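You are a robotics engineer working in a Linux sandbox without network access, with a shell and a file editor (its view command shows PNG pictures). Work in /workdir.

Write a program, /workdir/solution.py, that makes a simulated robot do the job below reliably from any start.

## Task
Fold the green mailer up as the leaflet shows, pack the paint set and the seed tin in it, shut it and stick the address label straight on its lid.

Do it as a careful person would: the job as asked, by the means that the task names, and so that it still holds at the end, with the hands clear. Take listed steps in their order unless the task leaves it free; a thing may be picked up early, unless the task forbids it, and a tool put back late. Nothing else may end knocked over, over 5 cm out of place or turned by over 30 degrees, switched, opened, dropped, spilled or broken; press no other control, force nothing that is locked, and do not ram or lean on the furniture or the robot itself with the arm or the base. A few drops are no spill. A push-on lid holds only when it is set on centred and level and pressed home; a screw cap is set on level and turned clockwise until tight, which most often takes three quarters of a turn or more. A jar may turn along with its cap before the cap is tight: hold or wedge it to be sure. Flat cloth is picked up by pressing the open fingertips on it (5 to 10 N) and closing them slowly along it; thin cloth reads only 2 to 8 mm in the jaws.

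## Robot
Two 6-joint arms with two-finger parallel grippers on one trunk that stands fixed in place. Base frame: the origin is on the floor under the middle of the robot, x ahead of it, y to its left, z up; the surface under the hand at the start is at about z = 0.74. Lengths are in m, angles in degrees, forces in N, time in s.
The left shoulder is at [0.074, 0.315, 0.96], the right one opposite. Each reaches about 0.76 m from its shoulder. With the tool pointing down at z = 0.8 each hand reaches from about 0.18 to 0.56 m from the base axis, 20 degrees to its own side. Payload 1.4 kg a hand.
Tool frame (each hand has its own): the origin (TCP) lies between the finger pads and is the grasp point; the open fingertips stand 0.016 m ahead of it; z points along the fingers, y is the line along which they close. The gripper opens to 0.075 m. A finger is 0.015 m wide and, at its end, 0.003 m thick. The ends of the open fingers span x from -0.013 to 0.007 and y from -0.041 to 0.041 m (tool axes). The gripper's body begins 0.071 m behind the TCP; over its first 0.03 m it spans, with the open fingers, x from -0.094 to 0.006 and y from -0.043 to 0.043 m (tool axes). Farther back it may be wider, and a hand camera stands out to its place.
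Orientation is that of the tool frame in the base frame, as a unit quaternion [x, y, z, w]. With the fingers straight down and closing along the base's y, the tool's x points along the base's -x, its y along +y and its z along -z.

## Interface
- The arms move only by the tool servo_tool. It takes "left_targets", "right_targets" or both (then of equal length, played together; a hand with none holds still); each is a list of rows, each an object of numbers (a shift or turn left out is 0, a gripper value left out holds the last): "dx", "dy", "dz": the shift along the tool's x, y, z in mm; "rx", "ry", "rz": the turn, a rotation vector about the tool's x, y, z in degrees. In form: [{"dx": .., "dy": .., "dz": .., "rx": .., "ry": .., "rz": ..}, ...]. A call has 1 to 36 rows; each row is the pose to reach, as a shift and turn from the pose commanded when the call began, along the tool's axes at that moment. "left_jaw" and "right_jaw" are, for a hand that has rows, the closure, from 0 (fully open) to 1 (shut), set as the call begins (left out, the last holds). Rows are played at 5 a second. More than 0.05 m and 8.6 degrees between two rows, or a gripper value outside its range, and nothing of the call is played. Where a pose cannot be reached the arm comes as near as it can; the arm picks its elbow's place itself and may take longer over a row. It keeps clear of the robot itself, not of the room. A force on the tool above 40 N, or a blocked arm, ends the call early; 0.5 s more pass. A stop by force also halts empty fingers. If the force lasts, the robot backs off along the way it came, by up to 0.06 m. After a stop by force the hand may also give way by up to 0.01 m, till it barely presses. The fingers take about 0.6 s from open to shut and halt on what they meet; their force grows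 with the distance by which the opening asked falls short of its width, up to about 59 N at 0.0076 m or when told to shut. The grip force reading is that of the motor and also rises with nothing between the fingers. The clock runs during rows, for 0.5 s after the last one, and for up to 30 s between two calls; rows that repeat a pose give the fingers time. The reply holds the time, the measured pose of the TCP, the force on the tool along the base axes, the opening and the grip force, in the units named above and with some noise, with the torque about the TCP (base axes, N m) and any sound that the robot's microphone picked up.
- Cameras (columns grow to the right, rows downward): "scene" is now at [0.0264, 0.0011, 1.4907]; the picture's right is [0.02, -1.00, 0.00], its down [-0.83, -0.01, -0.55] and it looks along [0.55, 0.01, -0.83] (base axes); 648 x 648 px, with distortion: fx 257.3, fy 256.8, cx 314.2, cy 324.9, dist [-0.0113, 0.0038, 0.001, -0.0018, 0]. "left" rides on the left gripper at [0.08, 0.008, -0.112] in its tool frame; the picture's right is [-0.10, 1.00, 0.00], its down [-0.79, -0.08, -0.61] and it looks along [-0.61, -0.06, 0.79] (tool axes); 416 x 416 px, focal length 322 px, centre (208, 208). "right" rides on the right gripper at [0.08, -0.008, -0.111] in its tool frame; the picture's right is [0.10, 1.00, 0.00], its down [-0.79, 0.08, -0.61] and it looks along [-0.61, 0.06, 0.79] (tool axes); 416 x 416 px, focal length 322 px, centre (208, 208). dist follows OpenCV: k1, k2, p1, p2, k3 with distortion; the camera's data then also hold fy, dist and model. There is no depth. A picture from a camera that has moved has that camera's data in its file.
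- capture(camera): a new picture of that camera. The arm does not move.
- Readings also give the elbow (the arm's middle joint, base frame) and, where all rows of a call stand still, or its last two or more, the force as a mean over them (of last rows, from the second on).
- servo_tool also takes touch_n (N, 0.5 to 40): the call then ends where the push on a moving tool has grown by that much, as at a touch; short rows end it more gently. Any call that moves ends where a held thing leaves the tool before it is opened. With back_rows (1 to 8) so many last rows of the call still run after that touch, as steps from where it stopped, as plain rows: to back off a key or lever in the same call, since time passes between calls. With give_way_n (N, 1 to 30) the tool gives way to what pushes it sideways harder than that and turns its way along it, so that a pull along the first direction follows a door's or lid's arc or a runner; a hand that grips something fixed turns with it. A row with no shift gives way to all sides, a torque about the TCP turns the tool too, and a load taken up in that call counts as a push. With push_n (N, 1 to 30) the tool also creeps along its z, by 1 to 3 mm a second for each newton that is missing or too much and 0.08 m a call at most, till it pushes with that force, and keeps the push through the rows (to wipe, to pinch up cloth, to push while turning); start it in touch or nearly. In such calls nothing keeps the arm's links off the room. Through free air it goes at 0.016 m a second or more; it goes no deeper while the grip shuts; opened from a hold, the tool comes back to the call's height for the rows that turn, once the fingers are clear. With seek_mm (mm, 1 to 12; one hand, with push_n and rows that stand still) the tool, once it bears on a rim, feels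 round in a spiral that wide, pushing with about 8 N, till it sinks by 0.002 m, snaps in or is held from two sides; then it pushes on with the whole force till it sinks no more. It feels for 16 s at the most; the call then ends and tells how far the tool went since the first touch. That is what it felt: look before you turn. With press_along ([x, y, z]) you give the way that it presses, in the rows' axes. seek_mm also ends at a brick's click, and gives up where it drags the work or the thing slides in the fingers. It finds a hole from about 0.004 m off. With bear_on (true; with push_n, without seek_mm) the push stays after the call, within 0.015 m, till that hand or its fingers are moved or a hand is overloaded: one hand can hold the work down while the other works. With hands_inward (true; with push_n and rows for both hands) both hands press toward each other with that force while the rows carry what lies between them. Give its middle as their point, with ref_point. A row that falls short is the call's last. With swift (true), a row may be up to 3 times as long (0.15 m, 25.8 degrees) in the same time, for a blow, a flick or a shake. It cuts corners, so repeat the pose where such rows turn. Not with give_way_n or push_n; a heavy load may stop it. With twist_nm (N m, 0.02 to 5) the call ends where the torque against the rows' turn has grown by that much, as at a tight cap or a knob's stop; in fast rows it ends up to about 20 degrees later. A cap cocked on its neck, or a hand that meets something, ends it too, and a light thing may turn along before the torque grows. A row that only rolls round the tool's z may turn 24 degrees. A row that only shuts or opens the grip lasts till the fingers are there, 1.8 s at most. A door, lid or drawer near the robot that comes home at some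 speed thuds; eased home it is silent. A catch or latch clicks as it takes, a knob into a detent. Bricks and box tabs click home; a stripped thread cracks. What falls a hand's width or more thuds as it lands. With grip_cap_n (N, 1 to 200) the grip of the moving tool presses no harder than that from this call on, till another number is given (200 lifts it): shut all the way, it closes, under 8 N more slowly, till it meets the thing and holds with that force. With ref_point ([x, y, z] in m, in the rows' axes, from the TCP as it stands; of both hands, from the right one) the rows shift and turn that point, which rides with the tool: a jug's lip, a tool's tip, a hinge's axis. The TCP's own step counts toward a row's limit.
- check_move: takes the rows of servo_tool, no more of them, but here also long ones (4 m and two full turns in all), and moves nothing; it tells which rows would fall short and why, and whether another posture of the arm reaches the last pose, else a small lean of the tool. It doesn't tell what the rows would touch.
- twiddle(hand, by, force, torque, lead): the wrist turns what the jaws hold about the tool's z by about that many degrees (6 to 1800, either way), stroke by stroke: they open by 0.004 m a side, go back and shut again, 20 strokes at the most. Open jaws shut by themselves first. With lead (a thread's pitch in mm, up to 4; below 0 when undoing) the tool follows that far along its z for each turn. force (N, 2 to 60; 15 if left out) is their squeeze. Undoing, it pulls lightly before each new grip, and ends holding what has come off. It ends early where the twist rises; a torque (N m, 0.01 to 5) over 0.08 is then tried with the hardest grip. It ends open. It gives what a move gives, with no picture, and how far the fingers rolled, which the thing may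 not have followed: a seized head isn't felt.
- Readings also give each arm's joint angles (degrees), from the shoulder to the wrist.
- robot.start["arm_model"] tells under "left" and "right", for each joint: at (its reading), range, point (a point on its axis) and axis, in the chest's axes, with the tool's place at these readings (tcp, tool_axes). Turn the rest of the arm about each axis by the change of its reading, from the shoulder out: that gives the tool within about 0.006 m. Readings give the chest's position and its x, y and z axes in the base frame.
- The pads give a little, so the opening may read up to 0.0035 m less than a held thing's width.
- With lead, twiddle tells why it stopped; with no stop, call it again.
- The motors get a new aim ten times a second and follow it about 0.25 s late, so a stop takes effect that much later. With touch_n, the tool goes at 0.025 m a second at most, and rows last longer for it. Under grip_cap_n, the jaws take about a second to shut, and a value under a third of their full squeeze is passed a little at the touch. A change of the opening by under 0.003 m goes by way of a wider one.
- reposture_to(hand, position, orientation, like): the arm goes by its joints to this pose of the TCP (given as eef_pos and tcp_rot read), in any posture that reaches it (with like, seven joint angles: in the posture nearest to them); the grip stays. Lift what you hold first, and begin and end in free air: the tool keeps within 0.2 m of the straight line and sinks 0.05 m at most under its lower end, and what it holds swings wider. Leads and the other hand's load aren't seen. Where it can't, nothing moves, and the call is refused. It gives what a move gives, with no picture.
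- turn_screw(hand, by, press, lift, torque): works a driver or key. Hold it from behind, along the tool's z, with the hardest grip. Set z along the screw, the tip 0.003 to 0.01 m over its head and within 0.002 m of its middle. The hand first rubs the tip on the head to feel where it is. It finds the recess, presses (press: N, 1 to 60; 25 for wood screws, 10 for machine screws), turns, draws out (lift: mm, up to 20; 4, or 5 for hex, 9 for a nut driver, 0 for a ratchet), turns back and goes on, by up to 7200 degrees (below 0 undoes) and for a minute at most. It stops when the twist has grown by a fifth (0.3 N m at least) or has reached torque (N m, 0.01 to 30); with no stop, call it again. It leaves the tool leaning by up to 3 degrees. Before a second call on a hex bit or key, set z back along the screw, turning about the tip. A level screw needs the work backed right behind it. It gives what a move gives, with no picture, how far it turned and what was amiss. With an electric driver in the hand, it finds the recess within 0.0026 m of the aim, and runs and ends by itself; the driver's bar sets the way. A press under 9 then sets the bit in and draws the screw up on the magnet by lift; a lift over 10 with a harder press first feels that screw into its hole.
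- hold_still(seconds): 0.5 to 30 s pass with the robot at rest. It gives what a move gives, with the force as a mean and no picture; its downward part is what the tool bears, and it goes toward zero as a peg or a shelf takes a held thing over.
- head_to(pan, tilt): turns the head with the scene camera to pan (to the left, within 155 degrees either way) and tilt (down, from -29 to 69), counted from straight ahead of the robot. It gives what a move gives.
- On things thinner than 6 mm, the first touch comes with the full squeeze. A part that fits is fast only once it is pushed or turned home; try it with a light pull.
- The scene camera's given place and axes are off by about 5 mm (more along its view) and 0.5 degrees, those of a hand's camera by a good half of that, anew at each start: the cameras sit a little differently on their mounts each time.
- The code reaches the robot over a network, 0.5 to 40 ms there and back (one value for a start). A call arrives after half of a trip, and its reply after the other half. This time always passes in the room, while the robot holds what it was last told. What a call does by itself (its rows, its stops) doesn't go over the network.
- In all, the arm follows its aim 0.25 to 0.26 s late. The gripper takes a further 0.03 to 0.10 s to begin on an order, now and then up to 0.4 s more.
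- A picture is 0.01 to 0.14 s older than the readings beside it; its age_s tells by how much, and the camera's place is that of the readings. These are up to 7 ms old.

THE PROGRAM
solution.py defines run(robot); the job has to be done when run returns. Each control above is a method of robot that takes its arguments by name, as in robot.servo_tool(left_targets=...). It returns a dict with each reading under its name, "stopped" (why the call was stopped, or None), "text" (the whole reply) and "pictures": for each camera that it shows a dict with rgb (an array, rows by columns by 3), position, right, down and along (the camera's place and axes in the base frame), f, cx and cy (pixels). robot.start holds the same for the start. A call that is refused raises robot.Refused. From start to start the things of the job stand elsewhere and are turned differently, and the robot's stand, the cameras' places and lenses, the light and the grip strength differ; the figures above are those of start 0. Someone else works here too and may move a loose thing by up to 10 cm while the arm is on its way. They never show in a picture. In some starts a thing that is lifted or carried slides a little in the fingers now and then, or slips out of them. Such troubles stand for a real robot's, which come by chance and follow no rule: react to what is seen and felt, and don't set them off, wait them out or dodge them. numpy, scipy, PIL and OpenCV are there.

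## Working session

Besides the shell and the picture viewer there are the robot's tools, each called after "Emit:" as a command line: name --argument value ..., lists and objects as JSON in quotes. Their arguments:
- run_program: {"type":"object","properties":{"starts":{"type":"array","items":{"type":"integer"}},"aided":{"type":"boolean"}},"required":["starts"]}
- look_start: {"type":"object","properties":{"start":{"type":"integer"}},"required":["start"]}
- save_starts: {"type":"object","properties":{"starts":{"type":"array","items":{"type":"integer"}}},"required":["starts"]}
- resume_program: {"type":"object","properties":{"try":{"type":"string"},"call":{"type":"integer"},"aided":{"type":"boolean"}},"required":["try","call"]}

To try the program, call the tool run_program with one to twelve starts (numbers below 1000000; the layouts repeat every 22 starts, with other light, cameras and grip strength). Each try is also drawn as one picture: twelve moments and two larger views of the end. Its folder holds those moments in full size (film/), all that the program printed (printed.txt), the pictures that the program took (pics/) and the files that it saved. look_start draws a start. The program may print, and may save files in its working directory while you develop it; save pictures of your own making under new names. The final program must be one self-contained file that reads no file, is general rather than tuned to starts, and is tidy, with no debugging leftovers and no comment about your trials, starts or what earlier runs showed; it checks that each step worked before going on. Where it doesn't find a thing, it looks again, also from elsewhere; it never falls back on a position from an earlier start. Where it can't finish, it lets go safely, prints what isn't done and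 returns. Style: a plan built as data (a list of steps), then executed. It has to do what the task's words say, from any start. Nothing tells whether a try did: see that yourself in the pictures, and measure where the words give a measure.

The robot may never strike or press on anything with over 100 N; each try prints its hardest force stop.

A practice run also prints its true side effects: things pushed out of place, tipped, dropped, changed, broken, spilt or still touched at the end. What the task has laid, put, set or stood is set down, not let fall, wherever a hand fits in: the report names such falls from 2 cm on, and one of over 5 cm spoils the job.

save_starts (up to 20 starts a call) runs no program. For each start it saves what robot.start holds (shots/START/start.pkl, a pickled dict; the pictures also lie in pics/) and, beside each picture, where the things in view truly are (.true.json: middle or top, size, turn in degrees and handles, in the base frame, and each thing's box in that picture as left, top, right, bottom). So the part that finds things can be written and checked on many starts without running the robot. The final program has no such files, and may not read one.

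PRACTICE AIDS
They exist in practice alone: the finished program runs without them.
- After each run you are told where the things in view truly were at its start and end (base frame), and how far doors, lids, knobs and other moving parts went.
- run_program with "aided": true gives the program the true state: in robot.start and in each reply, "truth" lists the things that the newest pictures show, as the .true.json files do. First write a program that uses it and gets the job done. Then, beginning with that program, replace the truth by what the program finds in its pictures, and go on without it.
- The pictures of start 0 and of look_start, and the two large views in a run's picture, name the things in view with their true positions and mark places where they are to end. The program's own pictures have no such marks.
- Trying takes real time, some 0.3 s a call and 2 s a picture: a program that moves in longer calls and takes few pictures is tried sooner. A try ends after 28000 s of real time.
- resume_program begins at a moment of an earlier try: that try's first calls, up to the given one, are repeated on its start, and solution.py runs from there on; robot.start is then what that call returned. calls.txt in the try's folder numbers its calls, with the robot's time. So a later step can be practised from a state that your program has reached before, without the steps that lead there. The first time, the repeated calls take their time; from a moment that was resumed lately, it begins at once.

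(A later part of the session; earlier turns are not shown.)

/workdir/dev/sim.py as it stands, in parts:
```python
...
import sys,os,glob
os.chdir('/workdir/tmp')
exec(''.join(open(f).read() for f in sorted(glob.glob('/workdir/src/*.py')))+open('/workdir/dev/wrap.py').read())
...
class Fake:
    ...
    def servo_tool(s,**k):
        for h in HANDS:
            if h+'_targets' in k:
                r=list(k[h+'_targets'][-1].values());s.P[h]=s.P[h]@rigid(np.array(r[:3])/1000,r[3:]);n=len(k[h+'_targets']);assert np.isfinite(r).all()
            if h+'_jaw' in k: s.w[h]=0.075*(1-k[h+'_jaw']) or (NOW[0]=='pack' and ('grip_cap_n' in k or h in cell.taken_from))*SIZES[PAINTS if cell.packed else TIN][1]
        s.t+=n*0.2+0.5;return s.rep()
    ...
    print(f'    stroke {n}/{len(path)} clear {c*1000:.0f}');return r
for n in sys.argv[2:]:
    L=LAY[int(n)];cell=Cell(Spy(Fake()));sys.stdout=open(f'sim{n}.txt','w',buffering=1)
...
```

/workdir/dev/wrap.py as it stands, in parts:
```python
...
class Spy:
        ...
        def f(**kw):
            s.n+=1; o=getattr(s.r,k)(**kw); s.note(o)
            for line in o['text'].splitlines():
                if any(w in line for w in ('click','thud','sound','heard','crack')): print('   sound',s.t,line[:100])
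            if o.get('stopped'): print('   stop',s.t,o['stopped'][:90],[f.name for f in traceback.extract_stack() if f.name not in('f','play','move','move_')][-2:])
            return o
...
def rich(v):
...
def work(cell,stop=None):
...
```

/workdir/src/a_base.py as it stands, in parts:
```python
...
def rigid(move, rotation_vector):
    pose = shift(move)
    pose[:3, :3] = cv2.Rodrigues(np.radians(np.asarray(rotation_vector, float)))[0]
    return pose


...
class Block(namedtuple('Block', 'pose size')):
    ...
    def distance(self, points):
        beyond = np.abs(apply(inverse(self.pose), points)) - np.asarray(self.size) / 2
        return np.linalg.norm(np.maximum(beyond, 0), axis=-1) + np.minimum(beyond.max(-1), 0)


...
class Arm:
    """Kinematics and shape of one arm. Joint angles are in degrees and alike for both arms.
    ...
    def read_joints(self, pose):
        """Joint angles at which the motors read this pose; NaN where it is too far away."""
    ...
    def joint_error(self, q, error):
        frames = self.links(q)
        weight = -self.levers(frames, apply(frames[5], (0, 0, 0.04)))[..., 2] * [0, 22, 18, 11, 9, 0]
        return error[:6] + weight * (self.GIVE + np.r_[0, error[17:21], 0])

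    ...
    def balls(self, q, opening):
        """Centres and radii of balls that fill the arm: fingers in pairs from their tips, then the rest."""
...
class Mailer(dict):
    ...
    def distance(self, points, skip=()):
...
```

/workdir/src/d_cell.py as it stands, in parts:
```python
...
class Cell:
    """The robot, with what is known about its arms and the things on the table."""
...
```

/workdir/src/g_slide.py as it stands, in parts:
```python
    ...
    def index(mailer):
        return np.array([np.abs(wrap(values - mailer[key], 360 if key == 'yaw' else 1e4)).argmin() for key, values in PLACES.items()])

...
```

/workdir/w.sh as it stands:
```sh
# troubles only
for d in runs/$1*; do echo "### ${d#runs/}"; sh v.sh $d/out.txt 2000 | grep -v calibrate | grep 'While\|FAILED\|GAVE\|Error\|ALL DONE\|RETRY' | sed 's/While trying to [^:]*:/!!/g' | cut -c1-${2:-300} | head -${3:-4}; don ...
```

```bash
cd /workdir && grep -h -o '!!\?.*\|While.*' runs/071*/out.txt | grep 'short' | sed 's/While trying to //; s/would fall short: //' | cut -c1-120 | sort | uniq -c; sed -n '243,246p' runs/071_start0/calls.txt | cut -c1-200; cat > dev/t30.py <<'E'
import sys,os,glob
os.chdir('/workdir/tmp')
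src=open('/workdir/dev/sim.py').read();exec(src[:src.index('for n in sys.argv[2:]')])
run,mk,hand,row=sys.argv[1:5];row=int(row)
M=eval(open(glob.glob(f'/workdir/runs/{run}/mark_{mk}.txt')[0]).read())
fk=Fake();cell=Cell(Spy(fk));cell.__dict__.update(rich(M[1]));fk.P=dict(cell.command)
def cm(s,**k):
    if hand+'_targets' in k and len(k[hand+'_targets'])>=row:
        r=list(k[hand+'_targets'][row-1].values());P=s.P[hand]@rigid(np.array(r[:3])/1000,r[3:]);a=Arm(hand);q=a.read_joints(P)
        c,rad=a.balls(q-a.joint_error(q,a.error),0);o=[]
        for n in ('stand','mast'):
            g=cell.blocks[n].distance(c)-rad;o+=[n,g.argmin(),round(g.min()*1000),(c[g.argmin()]*1000).round()]
        print(cell.robot.n,len(k[hand+'_targets']),[f.name for f in traceback.extract_stack()][-5:-3],q.round(),(P[:3,3]*1000).round(),*o)
    if cell.robot.n>int(mk)+int(sys.argv[5]): sys.exit()
    return dict(text='')
Fake.check_move=cm
work(cell)
E
export OMP_NUM_THREADS=1; python3 dev/t30.py 071_start0 241 right 18 3; python3 dev/t30.py 071_start5 122 left 11 8; for n in $(seq 0 21); do echo -n "$n: "; grep -c 'slide' tmp/sim$n.txt | tr '\n' ' '; grep 'While\|GAVE\|ALL\|Error' tmp/sim$n.txt | sort | uniq -c| tr -s ' ' | tr '\n' ' ' | cut -c1-200; echo; done
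```

```text
      3 crease the front wall: right hand row 18, 19 (row 18: the arm would meet the robot's body; short by 0.006 m and 2.0 degr
      1 crease the front wall: right hand row 18, 19 (row 18: the arm would meet the robot's body; short by 0.007 m and 2.0 degr
      4 prise a lid wing up: left hand row 11, 12, 13, 14, 15, 16, 17, 18, 19, 20, 21, 22, 23, 24 (row 11: the arm would meet th
      1 prise a lid wing up: right hand row 21, 22, 23, 24, 25 (row 21: the arm would meet the robot's body; short by 0.006 m an
243 413.9 s check_move
244 415.2 s servo_tool
245 415.2 s check_move
246 416.5 s servo_tool
== 0s #0 crease_front left RETRY
  strain 1.3 
1 19 ['press', 'travel'] [63. 46. 91. 45. 39. 83.] [309.  33. 776.] stand 28 23 [177.  90. 817.] mast 39 50 [ 155. -114. 1145.]
== 54s #22 raise_back left 
  strain 1.4 
23 24 ['press', 'travel'] [29. 34. 99. 35.  0. 16.] [400. -98. 810.] stand 28 113 [ 295. -129.  911.] mast 39 154 [ 207. -218. 1178.]
61 22 ['watch', 'travel'] [ -0.  14. 106.  63. -38.  28.] [ 341. -183.  958.] stand 1 184 [ 340. -176.  948.] mast 39 190 [ 143. -300. 1216.]
== 112s #64 stand_front left 
  strain 0.2 
65 23 ['press', 'travel'] [ 20.  48.  76.  55. -40. -14.] [415. -68. 837.] stand 28 185 [ 367. -185.  916.] mast 39 202 [ 264. -226. 1135.]
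106 22 ['watch', 'travel'] [  2.  30.  97.  59. -53.  22.] [ 382. -147.  935.] stand 28 189 [ 314. -226. 1042.] mast 39 216 [ 211. -295. 1189.]
== 189s #109 stand_back left 
  strain 0.5 
== 264s #146 fold_ear left back wall 
  strain 0.8 
147 19 ['press', 'travel'] [50. 41. 97. 28. 27. 51.] [373.   6. 780.] stand 28 58 [239.  25. 842.] mast 39 94 [ 184. -152. 1159.]
178 18 ['watch', 'travel'] [ -7.  21. 107.  61. -60.  41.] [ 367. -179.  975.] stand 14 194 [ 343. -262.  994.] mast 39 215 [ 174. -314. 1206.]
== 314s #181 fold_ear left front wall 
  strain 0.3 
182 18 ['press', 'travel'] [47. 41. 97. 26. 26. 48.] [394.  -9. 780.] stand 28 78 [260.   9. 842.] mast 39 105 [ 193. -159. 1159.]
213 18 ['watch', 'travel'] [ -7.  21. 107.  61. -60.  41.] [ 367. -179.  975.] stand 14 194 [ 343. -262.  994.] mast 39 215 [ 174. -314. 1206.]
== 362s #216 fold_ear right back wall 
  strain 1.7 -> slide 400 30 -100 (30s)
    stroke 8/8 clear 17
221 23 ['slide', 'travel'] [ 17.  23. 127.   4. -10.   2.] [ 393. -165.  784.] stand 28 92 [ 275. -221.  855.] mast 39 171 [ 179. -262. 1202.]
227 22 ['watch', 'travel'] [ -3.  21. 112.  52. -51.  33.] [ 354. -171.  929.] stand 28 174 [ 286. -233. 1047.] mast 39 208 [ 174. -306. 1207.]
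237 20 ['stroke', 'travel'] [ 15.  63.  57.  70. -17.   3.] [ 447. -142.  789.] stand 39 181 [ 305. -233. 1082.] mast 39 240 [ 305. -233. 1082.]
== 0s #0 prise_wing left 
  strain 3.1 -> slide 340 -10 -95 (1s)
    stroke 45/45 clear 2
1 18 ['slide', 'travel'] [-12.  20. 122.  21.  28. -39.] [365. 132. 840.] stand 28 96 [267. 162. 948.] mast 39 180 [ 170.  277. 1207.]
9 36 ['slide', 'move'] [-32.  20. 149. -10.  -2.  -2.] [283. 165. 739.] stand 28 19 [174. 225. 821.] mast 39 140 [ 153.  241. 1208.]
11 36 ['slide', 'move'] [-26.  32. 126.  -8.  -0.  -2.] [413. 129. 752.] stand 28 114 [288. 184. 811.] mast 39 160 [ 203.  231. 1184.]
13 16 ['slide', 'move'] [-39.  72.  49.  30.   0.  -2.] [516. -76. 739.] stand 39 128 [ 270.  129. 1043.] mast 39 163 [ 270.  129. 1043.]
17 29 ['watch', 'travel'] [-27.  56.  59.  45.  14. -11.] [505.  21. 819.] stand 39 184 [ 274.  192. 1106.] mast 39 191 [ 274.  192. 1106.]
27 19 ['prise', 'travel'] [-11.  47.  78.  49.  20. -24.] [470. 147. 825.] stand 28 202 [381. 172. 942.] mast 39 227 [ 268.  261. 1142.]
73 19 ['watch', 'travel'] [ -3.  36.  92.  55.  32. -29.] [414. 171. 873.] stand 28 188 [ 344.  204. 1001.] mast 39 225 [ 233.  289. 1175.]
== 100s #74 crease_front left 
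  strain 1.4 -> slide 410 40 -65 (14s)
    stroke 15/15 clear 2
75 19 ['slide', 'travel'] [-14.  22. 120.  34.  24. -18.] [322. 151. 824.] stand 28 68 [240. 197. 939.] mast 39 176 [ 176.  270. 1204.]
81 28 ['slide', 'move'] [-28.  30. 125.   9.  -4.  -1.] [355. 151. 747.] stand 28 68 [248. 198. 840.] mast 39 152 [ 194.  227. 1188.]
87 17 ['watch', 'travel'] [  1.  17. 121.  40.  33. -38.] [341. 189. 872.] stand 28 125 [267. 210. 999.] mast 39 196 [ 157.  301. 1213.]
97 11 ['crease_front', 'travel'] [ 12.  56.  89.  21.  48. -20.] [512. 261. 764.] stand 39 196 [ 293.  350. 1108.] mast 39 309 [ 293.  350. 1108.]
99 36 ['crease_front', 'move'] [  5.  63.  95. -31.  66. -63.] [549. 173. 796.] stand 39 185 [ 314.  322. 1080.] mast 39 303 [ 314.  322. 1080.]
101 12 ['crease_front', 'move'] [  3.  45. 114. -36.  66. -93.] [505. 155. 889.] stand 34 206 [410. 320. 942.] mast 39 262 [ 265.  311. 1148.]
105 26 ['crease_front', 'move'] [  5.  65.  96. -39.  66. -72.] [549. 174. 796.] stand 39 182 [ 318.  323. 1072.] mast 39 306 [ 318.  323. 1072.]
111 12 ['watch', 'travel'] [ 20.  13. 118.  60.  59. -65.] [359. 234. 980.] stand 21 154 [320. 343. 947.] mast 39 213 [ 135.  327. 1217.]
== 170s #112 raise_back left 
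  strain 1.2 (13s)
119 11 ['stroke', 'travel'] [ 12.  56.  89.  21.  48. -20.] [512. 261. 764.] stand 39 196 [ 293.  350. 1108.] mast 39 309 [ 293.  350. 1108.]
0: 4  1 ALL DONE 1542 cpu 237 

1: 5  1 ALL DONE 1606 cpu 506 

2: 4  1 ALL DONE 1586 cpu 785 

3: 2  1 ALL DONE 1546 cpu 1029 

4: 14  1 GAVE UP pack the seed tin  4 While trying to pack the seed tin: the hands find no place from which to slide the mailer  1 While trying to roll the left side in: the hands find no place from which t

5: 13  1 GAVE UP pack the seed tin  4 While trying to pack the seed tin: the hands find no place from which to slide the mailer 

6: 3  1 ALL DONE 1578 cpu 1746 

7: 5  1 ALL DONE 1615 cpu 1996  1 While trying to roll the left side in: the hands find no place from which to slide the mailer 

8: 3  1 ALL DONE 1566 cpu 2225 

9: 4 
10: 0  1 ALL DONE 542 cpu 52 

11: 3  1 ALL DONE 1598 cpu 218 

12: 3  1 ALL DONE 1570 cpu 449 

13: 4  1 ALL DONE 1599 cpu 715 

14: 3  1 ALL DONE 1577 cpu 969 

15: 12  1 GAVE UP pack the seed tin  4 While trying to pack the seed tin: the hands find no place from which to slide the mailer 

16: 3  1 ALL DONE 1562 cpu 1428 

17: 4  1 ALL DONE 1575 cpu 1674 

18: 14  1 GAVE UP pack the seed tin  4 While trying to pack the seed tin: the hands find no place from which to slide the mailer  1 While trying to roll the left side in: the hands find no place from which t

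19: 3  1 ALL DONE 1537 cpu 2168 

20: 3 
21: grep: tmp/sim21.txt: No such file or directory
grep: tmp/sim21.txt: No such file or directory
```

```bash
cd /workdir; pkill -f sim.py; wc -l src/*.py dev/*.py; cat src/a_base.py src/b_sight.py
```

```text
   317 src/a_base.py
   255 src/b_sight.py
   114 src/c_things.py
   264 src/d_cell.py
    62 src/e_survey.py
   206 src/f_touch.py
   208 src/g_fold.py
    97 src/g_slide.py
   145 src/h_pack.py
    88 src/i_shut.py
   121 src/j_label.py
   189 src/k_plan.py
     1 dev/all.py
     8 dev/build.py
    10 dev/cam.py
    26 dev/common.py
    20 dev/data.py
    23 dev/e1.py
    13 dev/e2.py
    21 dev/e3.py
    24 dev/e4.py
    22 dev/e5.py
    32 dev/e6.py
    18 dev/e7.py
    22 dev/e8.py
    35 dev/e9.py
    12 dev/ed.py
    14 dev/f1.py
     9 dev/f10.py
     9 dev/f11.py
    13 dev/f12.py
     6 dev/f13.py
    20 dev/f14.py
    26 dev/f15.py
    21 dev/f2.py
    14 dev/f3.py
    28 dev/f4.py
    22 dev/f5.py
    19 dev/f6.py
    11 dev/f7.py
    11 dev/f8.py
     7 dev/f9.py
    25 dev/fake.py
    40 dev/flat.py
    44 dev/flat2.py
    39 dev/g7.py
     5 dev/hist.py
     5 dev/last.py
    19 dev/layouts.py
    80 dev/lib0.py
   139 dev/lib1.py
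    93 dev/model.py
    17 dev/mont.py
    17 dev/reach.py
    51 dev/sim.py
     4 dev/st.py
    23 dev/t1.py
    13 dev/t10.py
    16 dev/t11.py
    29 dev/t2.py
    14 dev/t20.py
    13 dev/t21.py
    22 dev/t22.py
    26 dev/t3.py
    17 dev/t30.py
    15 dev/t4.py
     9 dev/t5.py
    38 dev/t6.py
    32 dev/t7.py
    13 dev/t8.py
     9 dev/t9.py
    26 dev/vis.py
   167 dev/wrap.py
    53 dev/x16.py
  3696 total
"""Folds the green mailer, packs the paint set and the seed tin, shuts the lid and labels it.

Lengths are in m and poses are 4 x 4 matrices in the base frame, unless a name or a comment says
otherwise. Places on the mailer are in mm: x to its right, y towards its lid, z up from the table.
"""
import re
from collections import Counter, namedtuple
from contextlib import suppress
from copy import copy
from functools import cached_property, partial

import cv2
import numpy as np
from scipy.ndimage import grey_erosion, map_coordinates, uniform_filter1d
from scipy.spatial.transform import Rotation

TABLE = 0.74
HANDS = ('left', 'right')
OTHER = {'left': 'right', 'right': 'left'}
SIDE = {'left': -1, 'right': 1}          # along the mailer's x
MM = 0.001
UP = np.array([0, 0, 1.0])
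RANDOM = np.random.default_rng(0)


class Trouble(Exception):
    """A step did not go as planned."""


def perform(action):
    """An action is a generator: it plans and yields the plan's strain; only when resumed does it move."""
    for _ in action:
        pass


# ------------------------------------------------------------------------------------- geometry

def unit(v):
    v = np.asarray(v, float)
    return v / np.maximum(np.linalg.norm(v, axis=-1, keepdims=True), 1e-12)


def cos_sin(degrees):
    return np.cos(np.radians(degrees)), np.sin(np.radians(degrees))


def wrap(degrees, period=360):
    return (degrees + period / 2) % period - period / 2


def shift(*xyz):
    xyz = np.asarray(xyz[0] if len(xyz) == 1 else xyz, float)
    pose = np.tile(np.eye(4), xyz.shape[:-1] + (1, 1))
    pose[..., :3, 3] = xyz
    return pose


def turn(axis, degrees):
    i, j = {'x': (1, 2), 'y': (2, 0), 'z': (0, 1)}[axis]
    c, s = cos_sin(degrees)
    pose = np.tile(np.eye(4), np.shape(c) + (1, 1))
    pose[..., i, i], pose[..., i, j], pose[..., j, i], pose[..., j, j] = c, -s, s, c
    return pose


def rigid(move, rotation_vector):
    pose = shift(move)
    pose[:3, :3] = cv2.Rodrigues(np.radians(np.asarray(rotation_vector, float)))[0]
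    return pose


def rotation_vector(pose):
    return Rotation.from_matrix(pose[..., :3, :3]).as_rotvec(degrees=True)


def inverse(pose):
    return np.linalg.inv(pose)


def apply(pose, points):
    points = np.asarray(points, float)
    if points.ndim == 1:
        return pose[..., :3, :3] @ points + pose[..., :3, 3]
    return points @ np.swapaxes(pose[..., :3, :3], -1, -2) + pose[..., None, :3, 3]


def between(a, b, share, pivot=(0, 0, 0)):
    """Poses on the way from a to b, with the pivot (given in their frame) on a straight line."""
    share = np.asarray(share, float)[:, None]
    poses = shift(apply(a, pivot) * (1 - share) + apply(b, pivot) * share)
    poses[:, :3, :3] = a[:3, :3] @ Rotation.from_rotvec(
        share * rotation_vector(inverse(a) @ b), degrees=True).as_matrix()
    return poses @ shift(-np.asarray(pivot, float))


def above(pose, millimetres):
    return shift(0, 0, millimetres * MM) @ pose


def yaw_of(pose):
    return np.degrees(np.arctan2(pose[1, 0], pose[0, 0]))


class Block(namedtuple('Block', 'pose size')):
    @property
    def top(self):
        return self.pose[:3, 3] + self.size[2] / 2 * UP

    def distance(self, points):
        beyond = np.abs(apply(inverse(self.pose), points)) - np.asarray(self.size) / 2
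        return np.linalg.norm(np.maximum(beyond, 0), axis=-1) + np.minimum(beyond.max(-1), 0)


# ----------------------------------------------------------------------------------------- arms

class Arm:
    """Kinematics and shape of one arm. Joint angles are in degrees and alike for both arms.

    `error` holds what the motors' readings miss: 6 joint offsets, the shift (mm) and tilt of the
    arm's foot, the shift (mm) and turn of the hand's camera, and 4 joints' sag per N m."""

    AXES = (2, 1, 1, 1, 0, 2)
    LOW = np.array([-140, -80, 22, -85, -85, -114])
    HIGH = np.array([140, 112, 170, 85, 85, 114])
    STIFFNESS = np.radians([80, 80, 80, 10, 10, 10])        # N m a degree, of the motors
    GIVE = np.array([0.15, 0.06, 0.07, 0.5, 0.6, 0.5])      # degrees an N m, beyond the motors
    FRICTION = np.array([0.13, 0.38, 0.22, 0.15, 0.12, 0.15])   # degrees by which a joint lags
    SPREAD = np.array([2.5] * 6 + [10, 10, 5, 0.7, 0.7] + [2.5] * 3 + [0.5] * 3 + [0.1, 0.1, 0.3, 0.3])
    # Balls (x, y, z, radius in mm, tool frame) that fill one shut finger and the gripper's body.
    FINGER = np.array([(0, 1.5, 12, 3), (-3, 2, 3, 5), (-8, 2.5, -9, 7), (-14, 4, -24, 10),
                       (-8, 6, -46, 8), (-30, 6, -42, 11), (-52, 6, -52, 10)])
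    BODY = np.array([(x, y, -82, 14) for x in (-6, -82) for y in (-32, -11, 11, 32)] +
                    [(-44, -18, -85, 27), (-44, 18, -85, 27), (-44, 0, -125, 34), (15, 0, -121, 9),
                     (40, 0, -121, 9), (62, 0, -121, 10), (87, 0, -121, 23), (-44, 0, -170, 38),
                     (-88, 0, -112, 20), (-78, 0, -60, 17)])

    def __init__(self, hand):
        self.foot = shift(0.06, -0.3 * SIDE[hand], 0.96)
        self.error = np.zeros(len(self.SPREAD))
        self.load = []                   # balls that fill what the hand carries

    def links(self, q):
        q = np.moveaxis(np.asarray(q, float), -1, 0)
        frames = [self.foot @ turn('z', q[0])]
        frames.append(frames[-1] @ shift(0.02, 0, 0) @ turn('y', q[1]))
        frames.append(frames[-1] @ shift(0, 0, 0.264) @ turn('y', q[2]))
        frames.append(frames[-1] @ shift(-0.06, 0, 0.245) @ turn('y', q[3]))
        frames.append(frames[-1] @ shift(0, 0, 0.074) @ turn('x', q[4]))
        frames.append(frames[-1] @ turn('z', q[5]))
        frames.append(frames[-1] @ shift(0.044, 0, 0.1663))
        return frames

    def read_pose(self, q):
        return self.links(q)[-1]

    def read_joints(self, pose):
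        """Joint angles at which the motors read this pose; NaN where it is too far away."""
        wrist = apply(pose, (-0.044, 0, -0.1663)) - self.foot[:3, 3]
        swing = np.degrees(np.arctan2(wrist[..., 1], wrist[..., 0]))
        m = turn('z', -swing) @ pose
        pitch = np.arctan2(m[..., 0, 2], m[..., 2, 2]) % (2 * np.pi)
        out = np.hypot(wrist[..., 0], wrist[..., 1]) - 0.02 - 0.074 * np.sin(pitch)
        up = wrist[..., 2] - 0.074 * np.cos(pitch)
        upper, fore = 0.264, np.hypot(0.06, 0.245)
        with np.errstate(invalid='ignore'):
            bend = np.arccos((out ** 2 + up ** 2 - upper ** 2 - fore ** 2) / (2 * upper * fore))
        shoulder = np.arctan2(out, up) - np.arctan2(fore * np.sin(bend), upper + fore * np.cos(bend))
        elbow = bend + np.arctan2(0.06, 0.245)
        rest = (shoulder, elbow, pitch - shoulder - elbow, -np.arcsin(np.clip(m[..., 1, 2], -1, 1)),
                np.arctan2(m[..., 1, 0], m[..., 1, 1]))
        return np.stack([swing] + [np.degrees(a) for a in rest], -1)

    @staticmethod
    def levers(frames, point):
        """Torque on each joint for a unit force at the point: (..., 6, 3)."""
        return np.stack([np.cross(f[..., :3, axis], point - f[..., :3, 3])
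                         for f, axis in zip(frames, Arm.AXES)], -2)

    def joint_error(self, q, error):
        frames = self.links(q)
        weight = -self.levers(frames, apply(frames[5], (0, 0, 0.04)))[..., 2] * [0, 22, 18, 11, 9, 0]
        return error[:6] + weight * (self.GIVE + np.r_[0, error[17:21], 0])

    def foot_error(self, error):
        return self.foot @ rigid(error[6:9] * MM, [*error[9:11], 0]) @ inverse(self.foot)

    def pose(self, q, error=None):
        """Where the tool truly is when the motors read q."""
        error = self.error if error is None else error
        return self.foot_error(error) @ self.read_pose(q + self.joint_error(q, error))

    def joints(self, pose):
        q = self.read_joints(inverse(self.foot_error(self.error)) @ pose)
        return q - self.joint_error(q, self.error)

    def slack(self, q):
        """Degrees to the nearest end of a joint's range."""
        return np.nan_to_num(np.minimum(q - self.LOW, self.HIGH - q).min(-1), nan=-90)

    def lead(self, q, force):
        """How far the command must lie beyond q for the fingertips to push with this force."""
        frames = self.links(q)
        torque = (self.levers(frames, apply(frames[-1], (0, 0, 0.012))) * np.asarray(force)[..., None, :]).sum(-1)
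        return torque * (1 / self.STIFFNESS + self.GIVE)

    def push(self, q, command):
        """The force with which the fingertips push, from how far the joints trail their command."""
        frames = self.links(q)
        weight = 1 / np.array([0.4, 0.6, 0.6, 0.07, 0.07, 0.07])
        levers = self.levers(frames, apply(frames[-1], (0, 0, 0.012)))
        return np.linalg.lstsq(levers * weight[:, None], (command - q) * self.STIFFNESS * weight, rcond=None)[0]

    def haste(self, q, step):
        """The force that the motors would read if their aim jumped by this step."""
        frames = self.links(q)
        axes = [frame[:3, axis] for frame, axis in zip(frames, self.AXES)]
        return np.linalg.norm(np.linalg.solve(np.c_[self.levers(frames, frames[-1][:3, 3]), axes],
                                              step * self.STIFFNESS)[:3])

    def balls(self, q, opening):
        """Centres and radii of balls that fill the arm: fingers in pairs from their tips, then the rest."""
        frames = self.links(q + self.joint_error(q, self.error))
        finger = self.FINGER + [0, opening / 2, 0, 0]
        hand = np.vstack([np.stack([finger, finger * [1, -1, 1, 1]], 1).reshape(-1, 4), self.BODY, *self.load]) * MM
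        wrist = np.array([(-0.072, 0, 0.075, 0.042), (-0.05, 0, 0.03, 0.036), (0, 0, 0, 0.048)])
        fore = np.array([(-0.06, 0, z, 0.038) for z in (0.2, 0.15, 0.1, 0.05)] + [(0, 0, 0, 0.055)])
        parts = ((frames[6], hand), (frames[3], wrist), (frames[2], fore))
        foot = self.foot_error(self.error)
        return (np.concatenate([apply(foot @ f, b[:, :3]) for f, b in parts], -2),
                np.concatenate([b[:, 3] for _, b in parts]))


# --------------------------------------------------------------------------------------- mailer

CARD = 2.8
FRONT, BACK, FLAP = 'front wall', 'back wall', 'tuck flap'
Panel = namedtuple('Panel', 'parent hinge outline sides')


def make_panels():
    """Each panel's parent, hinge frame (x along the crease, y into the panel) and flat outline."""
    def both(half):
        return half + [(-x, y) for x, y in half[::-1]]

    ear = [(90, 58.7), (137, 58.7), (142.2, 63), (142.2, 102.5), (118, 115.7), (90, 117.4)]
    wing = [(82, 122), (100, 127.5), (113, 136.7), (126, 151.5), (136, 169.5), (136, 204), (82, 223)]
    rows = [('base', None, 0, 0, 0, both([(93.1, -56.5), (93.1, 56.5)])),
            ('front wall', 'base', 0, -56.5, 180, both([(90, -119.5), (90, -56.5)])),
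            ('back wall', 'base', 0, 56.5, 0, both([(90, 56.5), (90, 119.6)])),
            ('lid', 'back wall', 0, 119.6, 0, both([(82, 119.6), (82, 229)])),
            ('tuck flap', 'lid', 0, 229, 0, both([(77, 229), (77, 268), (71, 280), (59, 285.3)]))]
    for side, s in SIDE.items():
        for name, parent, x, y, outline in (
                ('front ear', 'front wall', 90, -88, [(x, -y) for x, y in ear]),
                ('back ear', 'back wall', 90, 88, ear),
                ('outer wall', 'base', 93.1, 0, [(93.1, -57.7), (156.4, -57.7), (156.4, 57.7), (93.1, 57.7)]),
                ('wall top', side + ' outer wall', 156.4, 0, [(156.4, -53.4), (163, -53.3), (163, 53.3), (156.4, 53.4)]),
                ('inner wall', side + ' wall top', 163, 0, [(163, -53.3), (225.6, -51.3), (225.6, 51.3), (163, 53.3)]),
                ('lid wing', 'lid', 82, 187, wing)):
            rows.append((f'{side} {name}', parent, s * x, y, -90 * s, [(s * x, y) for x, y in outline]))
    panels = {}
    for name, parent, x, y, heading, outline in rows:
        hinge = shift(x * MM, y * MM, CARD / 2 * MM) @ turn('z', heading)
        corners = apply(inverse(hinge), np.c_[outline, np.full(len(outline), CARD / 2)] * MM)
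        if cv2.contourArea(corners[:, :2].astype(np.float32), True) < 0:
            corners = corners[::-1]
        normals = np.cross(unit(np.roll(corners, -1, 0) - corners), (0, 0, 1))
        panels[name] = Panel(parent, hinge, corners, np.resize(np.c_[normals, (corners * normals).sum(1)], (8, 4)))
    return panels


PANELS = make_panels()
STEP_TO = {name: inverse(PANELS[p.parent].hinge) @ p.hinge for name, p in PANELS.items() if p.parent}


class Mailer(dict):
    """The mailer's state: 'x', 'y' (mm, base frame), 'yaw', each crease's angle by its panel, and
    'rear', the angle by which its base stands up from the front crease."""

    def __missing__(self, key):
        return 0.0

    def changed(self, changes):
        return Mailer({**self, **changes})

    @property
    def pose(self):
        return shift(self['x'] * MM, self['y'] * MM, TABLE) @ turn('z', self['yaw'])

    def at(self, *xyz):
        """The mailer's frame, moved to a place given in mm."""
        return self.pose @ shift(np.array(xyz, float) * MM)

    def frames(self):
        """Each panel's frame: x along its crease, y towards its far edge, z out of its inner face."""
        pivot = PANELS['front wall'].hinge
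        frames = {'base': self.pose @ pivot @ turn('x', -self['rear']) @ inverse(pivot) @ PANELS['base'].hinge}
        for (name, step), fold in zip(STEP_TO.items(), turn('x', [self[name] for name in STEP_TO])):
            frames[name] = frames[PANELS[name].parent] @ step @ fold
        return frames

    def stack(self):
        return np.array(list(self.frames().values()))

    def distance(self, points, skip=()):
        nearest = np.full(points.shape[:-1], np.inf)
        for name, frame in self.frames().items():
            if name not in skip:
                local = apply(inverse(frame), points)
                nearest = np.minimum(nearest, np.hypot(np.maximum(outside(name, local), 0), local[..., 2]))
        return nearest - CARD / 2 * MM


def outside(name, local):
    """How far points, given in a panel's frame, lie beyond its outline."""
    sides = PANELS[name].sides
    return (local @ sides[:, :3].T - sides[:, 3]).max(-1)


# ---------------------------------------------------------------------------------------- sight

def grown(mask, pixels):
    disc = cv2.getStructuringElement(cv2.MORPH_ELLIPSE, (2 * abs(pixels) + 1,) * 2)
    return (cv2.dilate if pixels > 0 else cv2.erode)(mask.astype(np.uint8), disc) > 0


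def blurred(image, pixels):
    return cv2.GaussianBlur(image.astype(np.float32), (0, 0), pixels)


def sample(image, pixels, beyond=0):
    return map_coordinates(image, [pixels[..., 1], pixels[..., 0]], order=1, cval=beyond, output=float)


def given_pose(picture):
    pose = shift(picture['position'])
    pose[:3, :3] = Rotation.from_matrix(
        np.column_stack([picture['right'], picture['down'], picture['along']])).as_matrix()
    return pose


class View:
    """A picture, the best known pose of its camera, and which of its pixels show green card or an arm."""

    def __init__(self, picture, pose, balls=()):
        self.lens, self.pose = picture, pose
        self.rgb = blurred(picture['rgb'], 0.7)
        self.shape = self.rgb.shape[:2]
        red, green, blue = np.moveaxis(self.rgb, -1, 0)
        total = red + green + blue + 40
        self.tint, self.light = green - red, green
        self.green = (self.tint > 0.055 * total) & (green - blue > 0.015 * total)
        near_arm = np.zeros(self.shape, np.uint8)
        for centres, radii in balls:
            depths = apply(inverse(pose), centres)[:, 2]
            for pixel, radius, depth in zip(self.project(centres), radii, depths):
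                if depth > 0.04 and np.abs(pixel).max() < 2000:
                    cv2.circle(near_arm, tuple(map(int, pixel)), int((radius + 0.022) / depth * picture['f']), 1, -1)
        warm = red - blue > 0.06 * total
        self.hidden = grown(grown((near_arm > 0) & ~self.green & ~(warm & (red > 75)), -2), 4).astype(np.float32)
        self.body = blurred(grown(grown(self.green, 3), -3), 2)

    @cached_property
    def edges(self):
        """For eight directions, how clear an edge of the card (0 to 1) lies near each pixel."""
        slopes = [np.gradient(self.tint) / (np.abs(blurred(self.tint, 2)) + 25), np.gradient(1.3 * np.log(self.light + 20))]
        maps = []
        for c, s in zip(*cos_sin(np.arange(8) * 22.5)):
            clear = np.max([np.abs(c * dx + s * dy) - np.abs(c * dy - s * dx) for dy, dx in slopes], 0)
            clear = np.clip(clear / 0.12 - 0.15, 0, 1) * grown(self.green, 2)
            maps.append(blurred(cv2.dilate(clear, np.ones((3, 3))), 1.2))
        return np.array(maps)

    @cached_property
    def votes(self):
        """For each pixel, 1 for card, -1 against it, 0 where an arm hides it."""
        return (2 * self.body - 1) * (1 - self.hidden)

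    def project(self, points, pose=None):
        local = apply(inverse(self.pose if pose is None else pose), points)
        x, y = np.moveaxis(np.clip(local[..., :2] / np.maximum(local[..., 2:], 1e-3), -50, 50), -1, 0)
        if 'dist' in self.lens:
            k1, k2, p1, p2, k3 = self.lens['dist']
            r = np.minimum(x * x + y * y, 4)
            gain = 1 + r * (k1 + r * (k2 + r * k3))
            x, y = (x * gain + 2 * p1 * x * y + p2 * (r + 2 * x * x),
                    y * gain + 2 * p2 * x * y + p1 * (r + 2 * y * y))
        f = self.lens['f']
        return np.stack([f * x + self.lens['cx'], self.lens.get('fy', f) * y + self.lens['cy']], -1)


def make_rims():
    """Points along all panels' outlines: the panel's number, the place and outward normal in its
    frame, and the panel across the crease there (-1 at a cut edge)."""
    names, flat, rows = list(PANELS), Mailer().frames(), []
    for number, (name, panel) in enumerate(PANELS.items()):
        kin = [n for n in names if n == panel.parent or PANELS[n].parent == name]
        for a, b in zip(panel.outline, np.roll(panel.outline, -1, 0)):
            count = int(np.linalg.norm(b - a) / (5 * MM))
            normal = np.cross(unit(b - a), (0, 0, 1))
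            for point in a + np.outer((np.arange(count) + 0.5) / max(count, 1), b - a):
                beyond = apply(flat[name], point + normal * 0.5 * MM)
                across = [names.index(n) for n in kin if outside(n, apply(inverse(flat[n]), beyond)) < 0]
                x, y = abs(beyond[0]) / MM, beyond[1] / MM
                if not (x < 14 and y < -115) and not (x > 225 and 16 < abs(y) < 43):    # notch and tabs
                    rows.append((number, point, normal, across[0] if across else -1))
    return [np.array(column) for column in zip(*rows)]


RIM_PANEL, RIM_POINT, RIM_NORMAL, RIM_ACROSS = make_rims()
SIDES = np.array([panel.sides for panel in PANELS.values()], np.float32)
CORNERS = np.array([np.vstack([panel.outline] + [panel.outline[-1]] * (8 - len(panel.outline))) for panel in PANELS.values()])


def placed(frames, panels, local):
    return np.einsum('nij,nj->ni', frames[panels, :3, :3], local) + frames[panels, :3, 3]


def visible_rims(view, frames, every=1):
    """The rims that should show in a view: panel, place in it, pixel, outward direction in the
    picture, and whether more of the mailer lies behind."""
    eye, into = view.pose[:3, 3], inverse(frames)
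    eyes = apply(into, eye)
    facing = np.sign(eyes[:, 2])
    chosen = np.flatnonzero(((RIM_ACROSS < 0) | (facing[RIM_PANEL] != facing[RIM_ACROSS]))
                            & (np.arange(len(RIM_PANEL)) % every == 0))
    panels, normals = RIM_PANEL[chosen], RIM_NORMAL[chosen]
    local = RIM_POINT[chosen] + np.outer(facing[panels], (0, 0, CARD / 2 * MM))
    points, past = placed(frames, panels, local), placed(frames, panels, local + 3 * MM * normals)

    def crossings(ends):
        ways = into[:, :3, :3] @ (ends - eye).T
        share = -eyes[:, 2:] / (ways[:, 2] + 1e-12)
        beyond = (SIDES[..., :3] @ (eyes[..., None] + ways * share[:, None]).astype(np.float32) - SIDES[..., 3:]).max(1)
        return share * ((beyond < 1.5 * MM) & (np.arange(len(frames))[:, None] != panels))

    share = crossings(points)
    covered, backed = ((share > 0) & (share < 1)).any(0), (crossings(past) > 0.98).any(0)
    slant = np.abs((unit(eye - points) * frames[panels, :3, 2]).sum(1))
    pixels, ahead, aside = view.project([points, placed(frames, panels, local + np.cross((0, 0, MM), normals)), past])
    outward = unit((ahead - pixels)[:, ::-1] * (1, -1))
    outward *= np.sign(((aside - pixels) * outward).sum(1))[:, None]
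    keep = ~covered & (slant > 0.03) & (sample(view.hidden, pixels, 1) < 0.1) & ((points - eye) @ view.pose[:3, 2] > 0.03)
    return panels[keep], local[keep], pixels[keep], outward[keep], backed[keep]


def edge_strengths(view, pixels, outward, backed, reach):
    """How much the picture looks like a panel's rim, at offsets along each outward direction."""
    coarse = reach > 10
    offsets = np.arange(-reach - 2, reach + 2.1, 1.0 if coarse else 0.5)
    line = pixels[:, None] + offsets[:, None] * outward[:, None]
    step = outward[:, None] * (2 if coarse else 0.8)
    if coarse:
        aside = step[..., ::-1] * (1, -1)
        strength = (sample(view.body, line - step) - sample(view.body, line + step)
                    - 1.5 * np.abs(sample(view.body, line - aside) - sample(view.body, line + aside)))
        strength *= ~backed[:, None]
    else:
        inner, outer = sample(view.tint, line - step), sample(view.tint, line + step)
        strength = np.minimum((inner - outer) / (np.abs(inner) + 25), 1)
        inner, outer = sample(view.light, line - step), sample(view.light, line + step)
        shade = 1.5 * np.abs(inner - outer) / (np.maximum(inner, outer) + 20)
        green = view.green.astype(np.float32)
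        strength = np.maximum(strength, np.minimum(shade, 0.5) * backed[:, None] * sample(green, line + 2 * step))
        strength *= sample(green, line - 2 * step)
    return offsets, np.maximum(strength, 0) * (sample(view.hidden, line + 2 * step, 1) < 0.1)


def find_rims(view, frames, reach):
    """Rims found within `reach` pixels of where they should be: panel, place, pixel found, direction."""
    panels, local, pixels, outward, backed = visible_rims(view, frames)
    offsets, strength = edge_strengths(view, pixels, outward, backed, reach)
    best = offsets[(strength * np.exp(-0.5 * (offsets / reach) ** 2)).argmax(1)]
    peak = strength ** 2 * (np.abs(offsets - best[:, None]) <= 1.5)
    offset = (peak * offsets).sum(1) / (peak.sum(1) + 1e-9)
    found = peak.max(1) > 0.15 ** 2
    return panels[found], local[found], (pixels + offset[:, None] * outward)[found], outward[found]


def fit_rims(views, model, spread, reaches, start=None):
    """Finds the numbers for which model(numbers) = (camera poses, mailer) best matches the views.
    Gives them and how many rim points of each view agree."""
    spread = np.asarray(spread, float)
    numbers = np.zeros(len(spread)) if start is None else np.array(start, float)

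    def state(values):
        poses, mailer = model(values)
        return poses, mailer.stack()

    def misses(values):
        poses, frames = state(values)
        return [((view.project(placed(frames, panels, local), pose) - pixels) * outward).sum(1)
                for view, pose, (panels, local, pixels, outward) in zip(views, poses, rims)]

    for reach in reaches:
        poses, frames = state(numbers)
        for view, pose in zip(views, poses):
            view.pose = pose
        rims = [find_rims(view, frames, reach) for view in views]
        miss = np.concatenate(misses(numbers))
        slope = np.array([np.concatenate(misses(numbers + nudge)) - miss for nudge in np.diag(spread / 1000)]).T * 1000
        change, noise = np.zeros(len(spread)), max(reach / 5, 0.6)
        for tolerance in noise * np.array([6, 3, 2, 1, 1, 1]):
            weight = 0.15 / noise ** 2 / (1 + ((miss + slope @ change) / tolerance) ** 2)
            change = -np.linalg.solve((slope.T * weight) @ slope + np.eye(len(spread)),
                                      (slope.T * weight) @ miss + numbers / spread)
        numbers = numbers + change * spread
    for view, pose in zip(views, state(numbers)[0]):
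        view.pose = pose
    return numbers, np.array([(np.abs(miss) < 2).sum() for miss in misses(numbers)])


def likeness(views, mailer, edges=True):
    """How well the mailer's outline and rims match the views, in cm of rim or cm2 of card."""
    frames, total = mailer.stack(), 0
    for view in views:
        filled = np.zeros(view.shape, np.uint8)
        for corners in np.round(view.project(apply(frames, CORNERS)) * 8).astype(np.int32):
            cv2.fillConvexPoly(filled, corners, 1, shift=3)
        pixel = np.linalg.norm(view.pose[:3, 3] - frames[0, :3, 3]) / view.lens['f'] * 100
        total += cv2.mean(view.votes, filled)[0] * cv2.countNonZero(filled) * pixel ** 2
        if edges:
            _, _, pixels, outward, _ = visible_rims(view, frames, 2)
            direction = np.round(np.degrees(np.arctan2(outward[:, 1], outward[:, 0])) / 22.5).astype(int) % 8
            columns, rows = np.round(pixels).astype(int).T
            total += (view.edges[direction, rows, columns] - 0.35).sum()
    return total


def fit_mailer(views, expected, creases):
    """The mailer's place and the angles of these creases as the views show them."""
    keys, given = ['x', 'y', 'yaw', *creases], [view.pose for view in views]

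    def slid(mailer):
        best = likeness(views, mailer, False)
        for step in (32, 16, 8, 4, 2):
            last = None
            while last is not mailer:
                last = mailer
                for key, size in (('x', 1), ('x', -1), ('y', 1), ('y', -1), ('yaw', 0.4), ('yaw', -0.4)):
                    tried = mailer.changed({key: mailer[key] + size * step})
                    if (score := likeness(views, tried, False)) > best + 0.5:
                        best, mailer = score, tried
        return mailer

    def swung(mailer, name):
        def score(angle):
            return likeness(views, mailer.changed({name: angle})) - 0.02 * abs(angle - expected[name])

        angle = max([mailer[name], *range(0, 181 if 'inner' in name else 121, 8)], key=score)
        return mailer.changed({name: max(angle + np.arange(-4, 5, 2), key=score)})

    def refined(mailer):
        def model(numbers):
            errors = numbers[len(keys):].reshape(-1, 2, 3)
            return ([pose @ rigid(move * MM, rotation) for pose, (move, rotation) in zip(given, errors)],
                    mailer.changed({key: mailer[key] + n for key, n in zip(keys, numbers)}))

        spread = [20, 20, 10] + [10] * len(creases)
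        for view in views:
            spread += [0.2] * 3 + [0.02] * 3 if view.joints is None else [2] * 3 + [0.5] * 3
        return model(fit_rims(views, model, spread, (6, 4, 3, 2))[0])[1]

    mailer = expected
    for _ in range(3):
        before, mailer = mailer, slid(mailer)
        for name in creases:
            mailer = swung(mailer, name)
        mailer = refined(mailer)
        if max(abs(mailer[key] - before[key]) for key in keys) < 6:
            break
    return mailer
```

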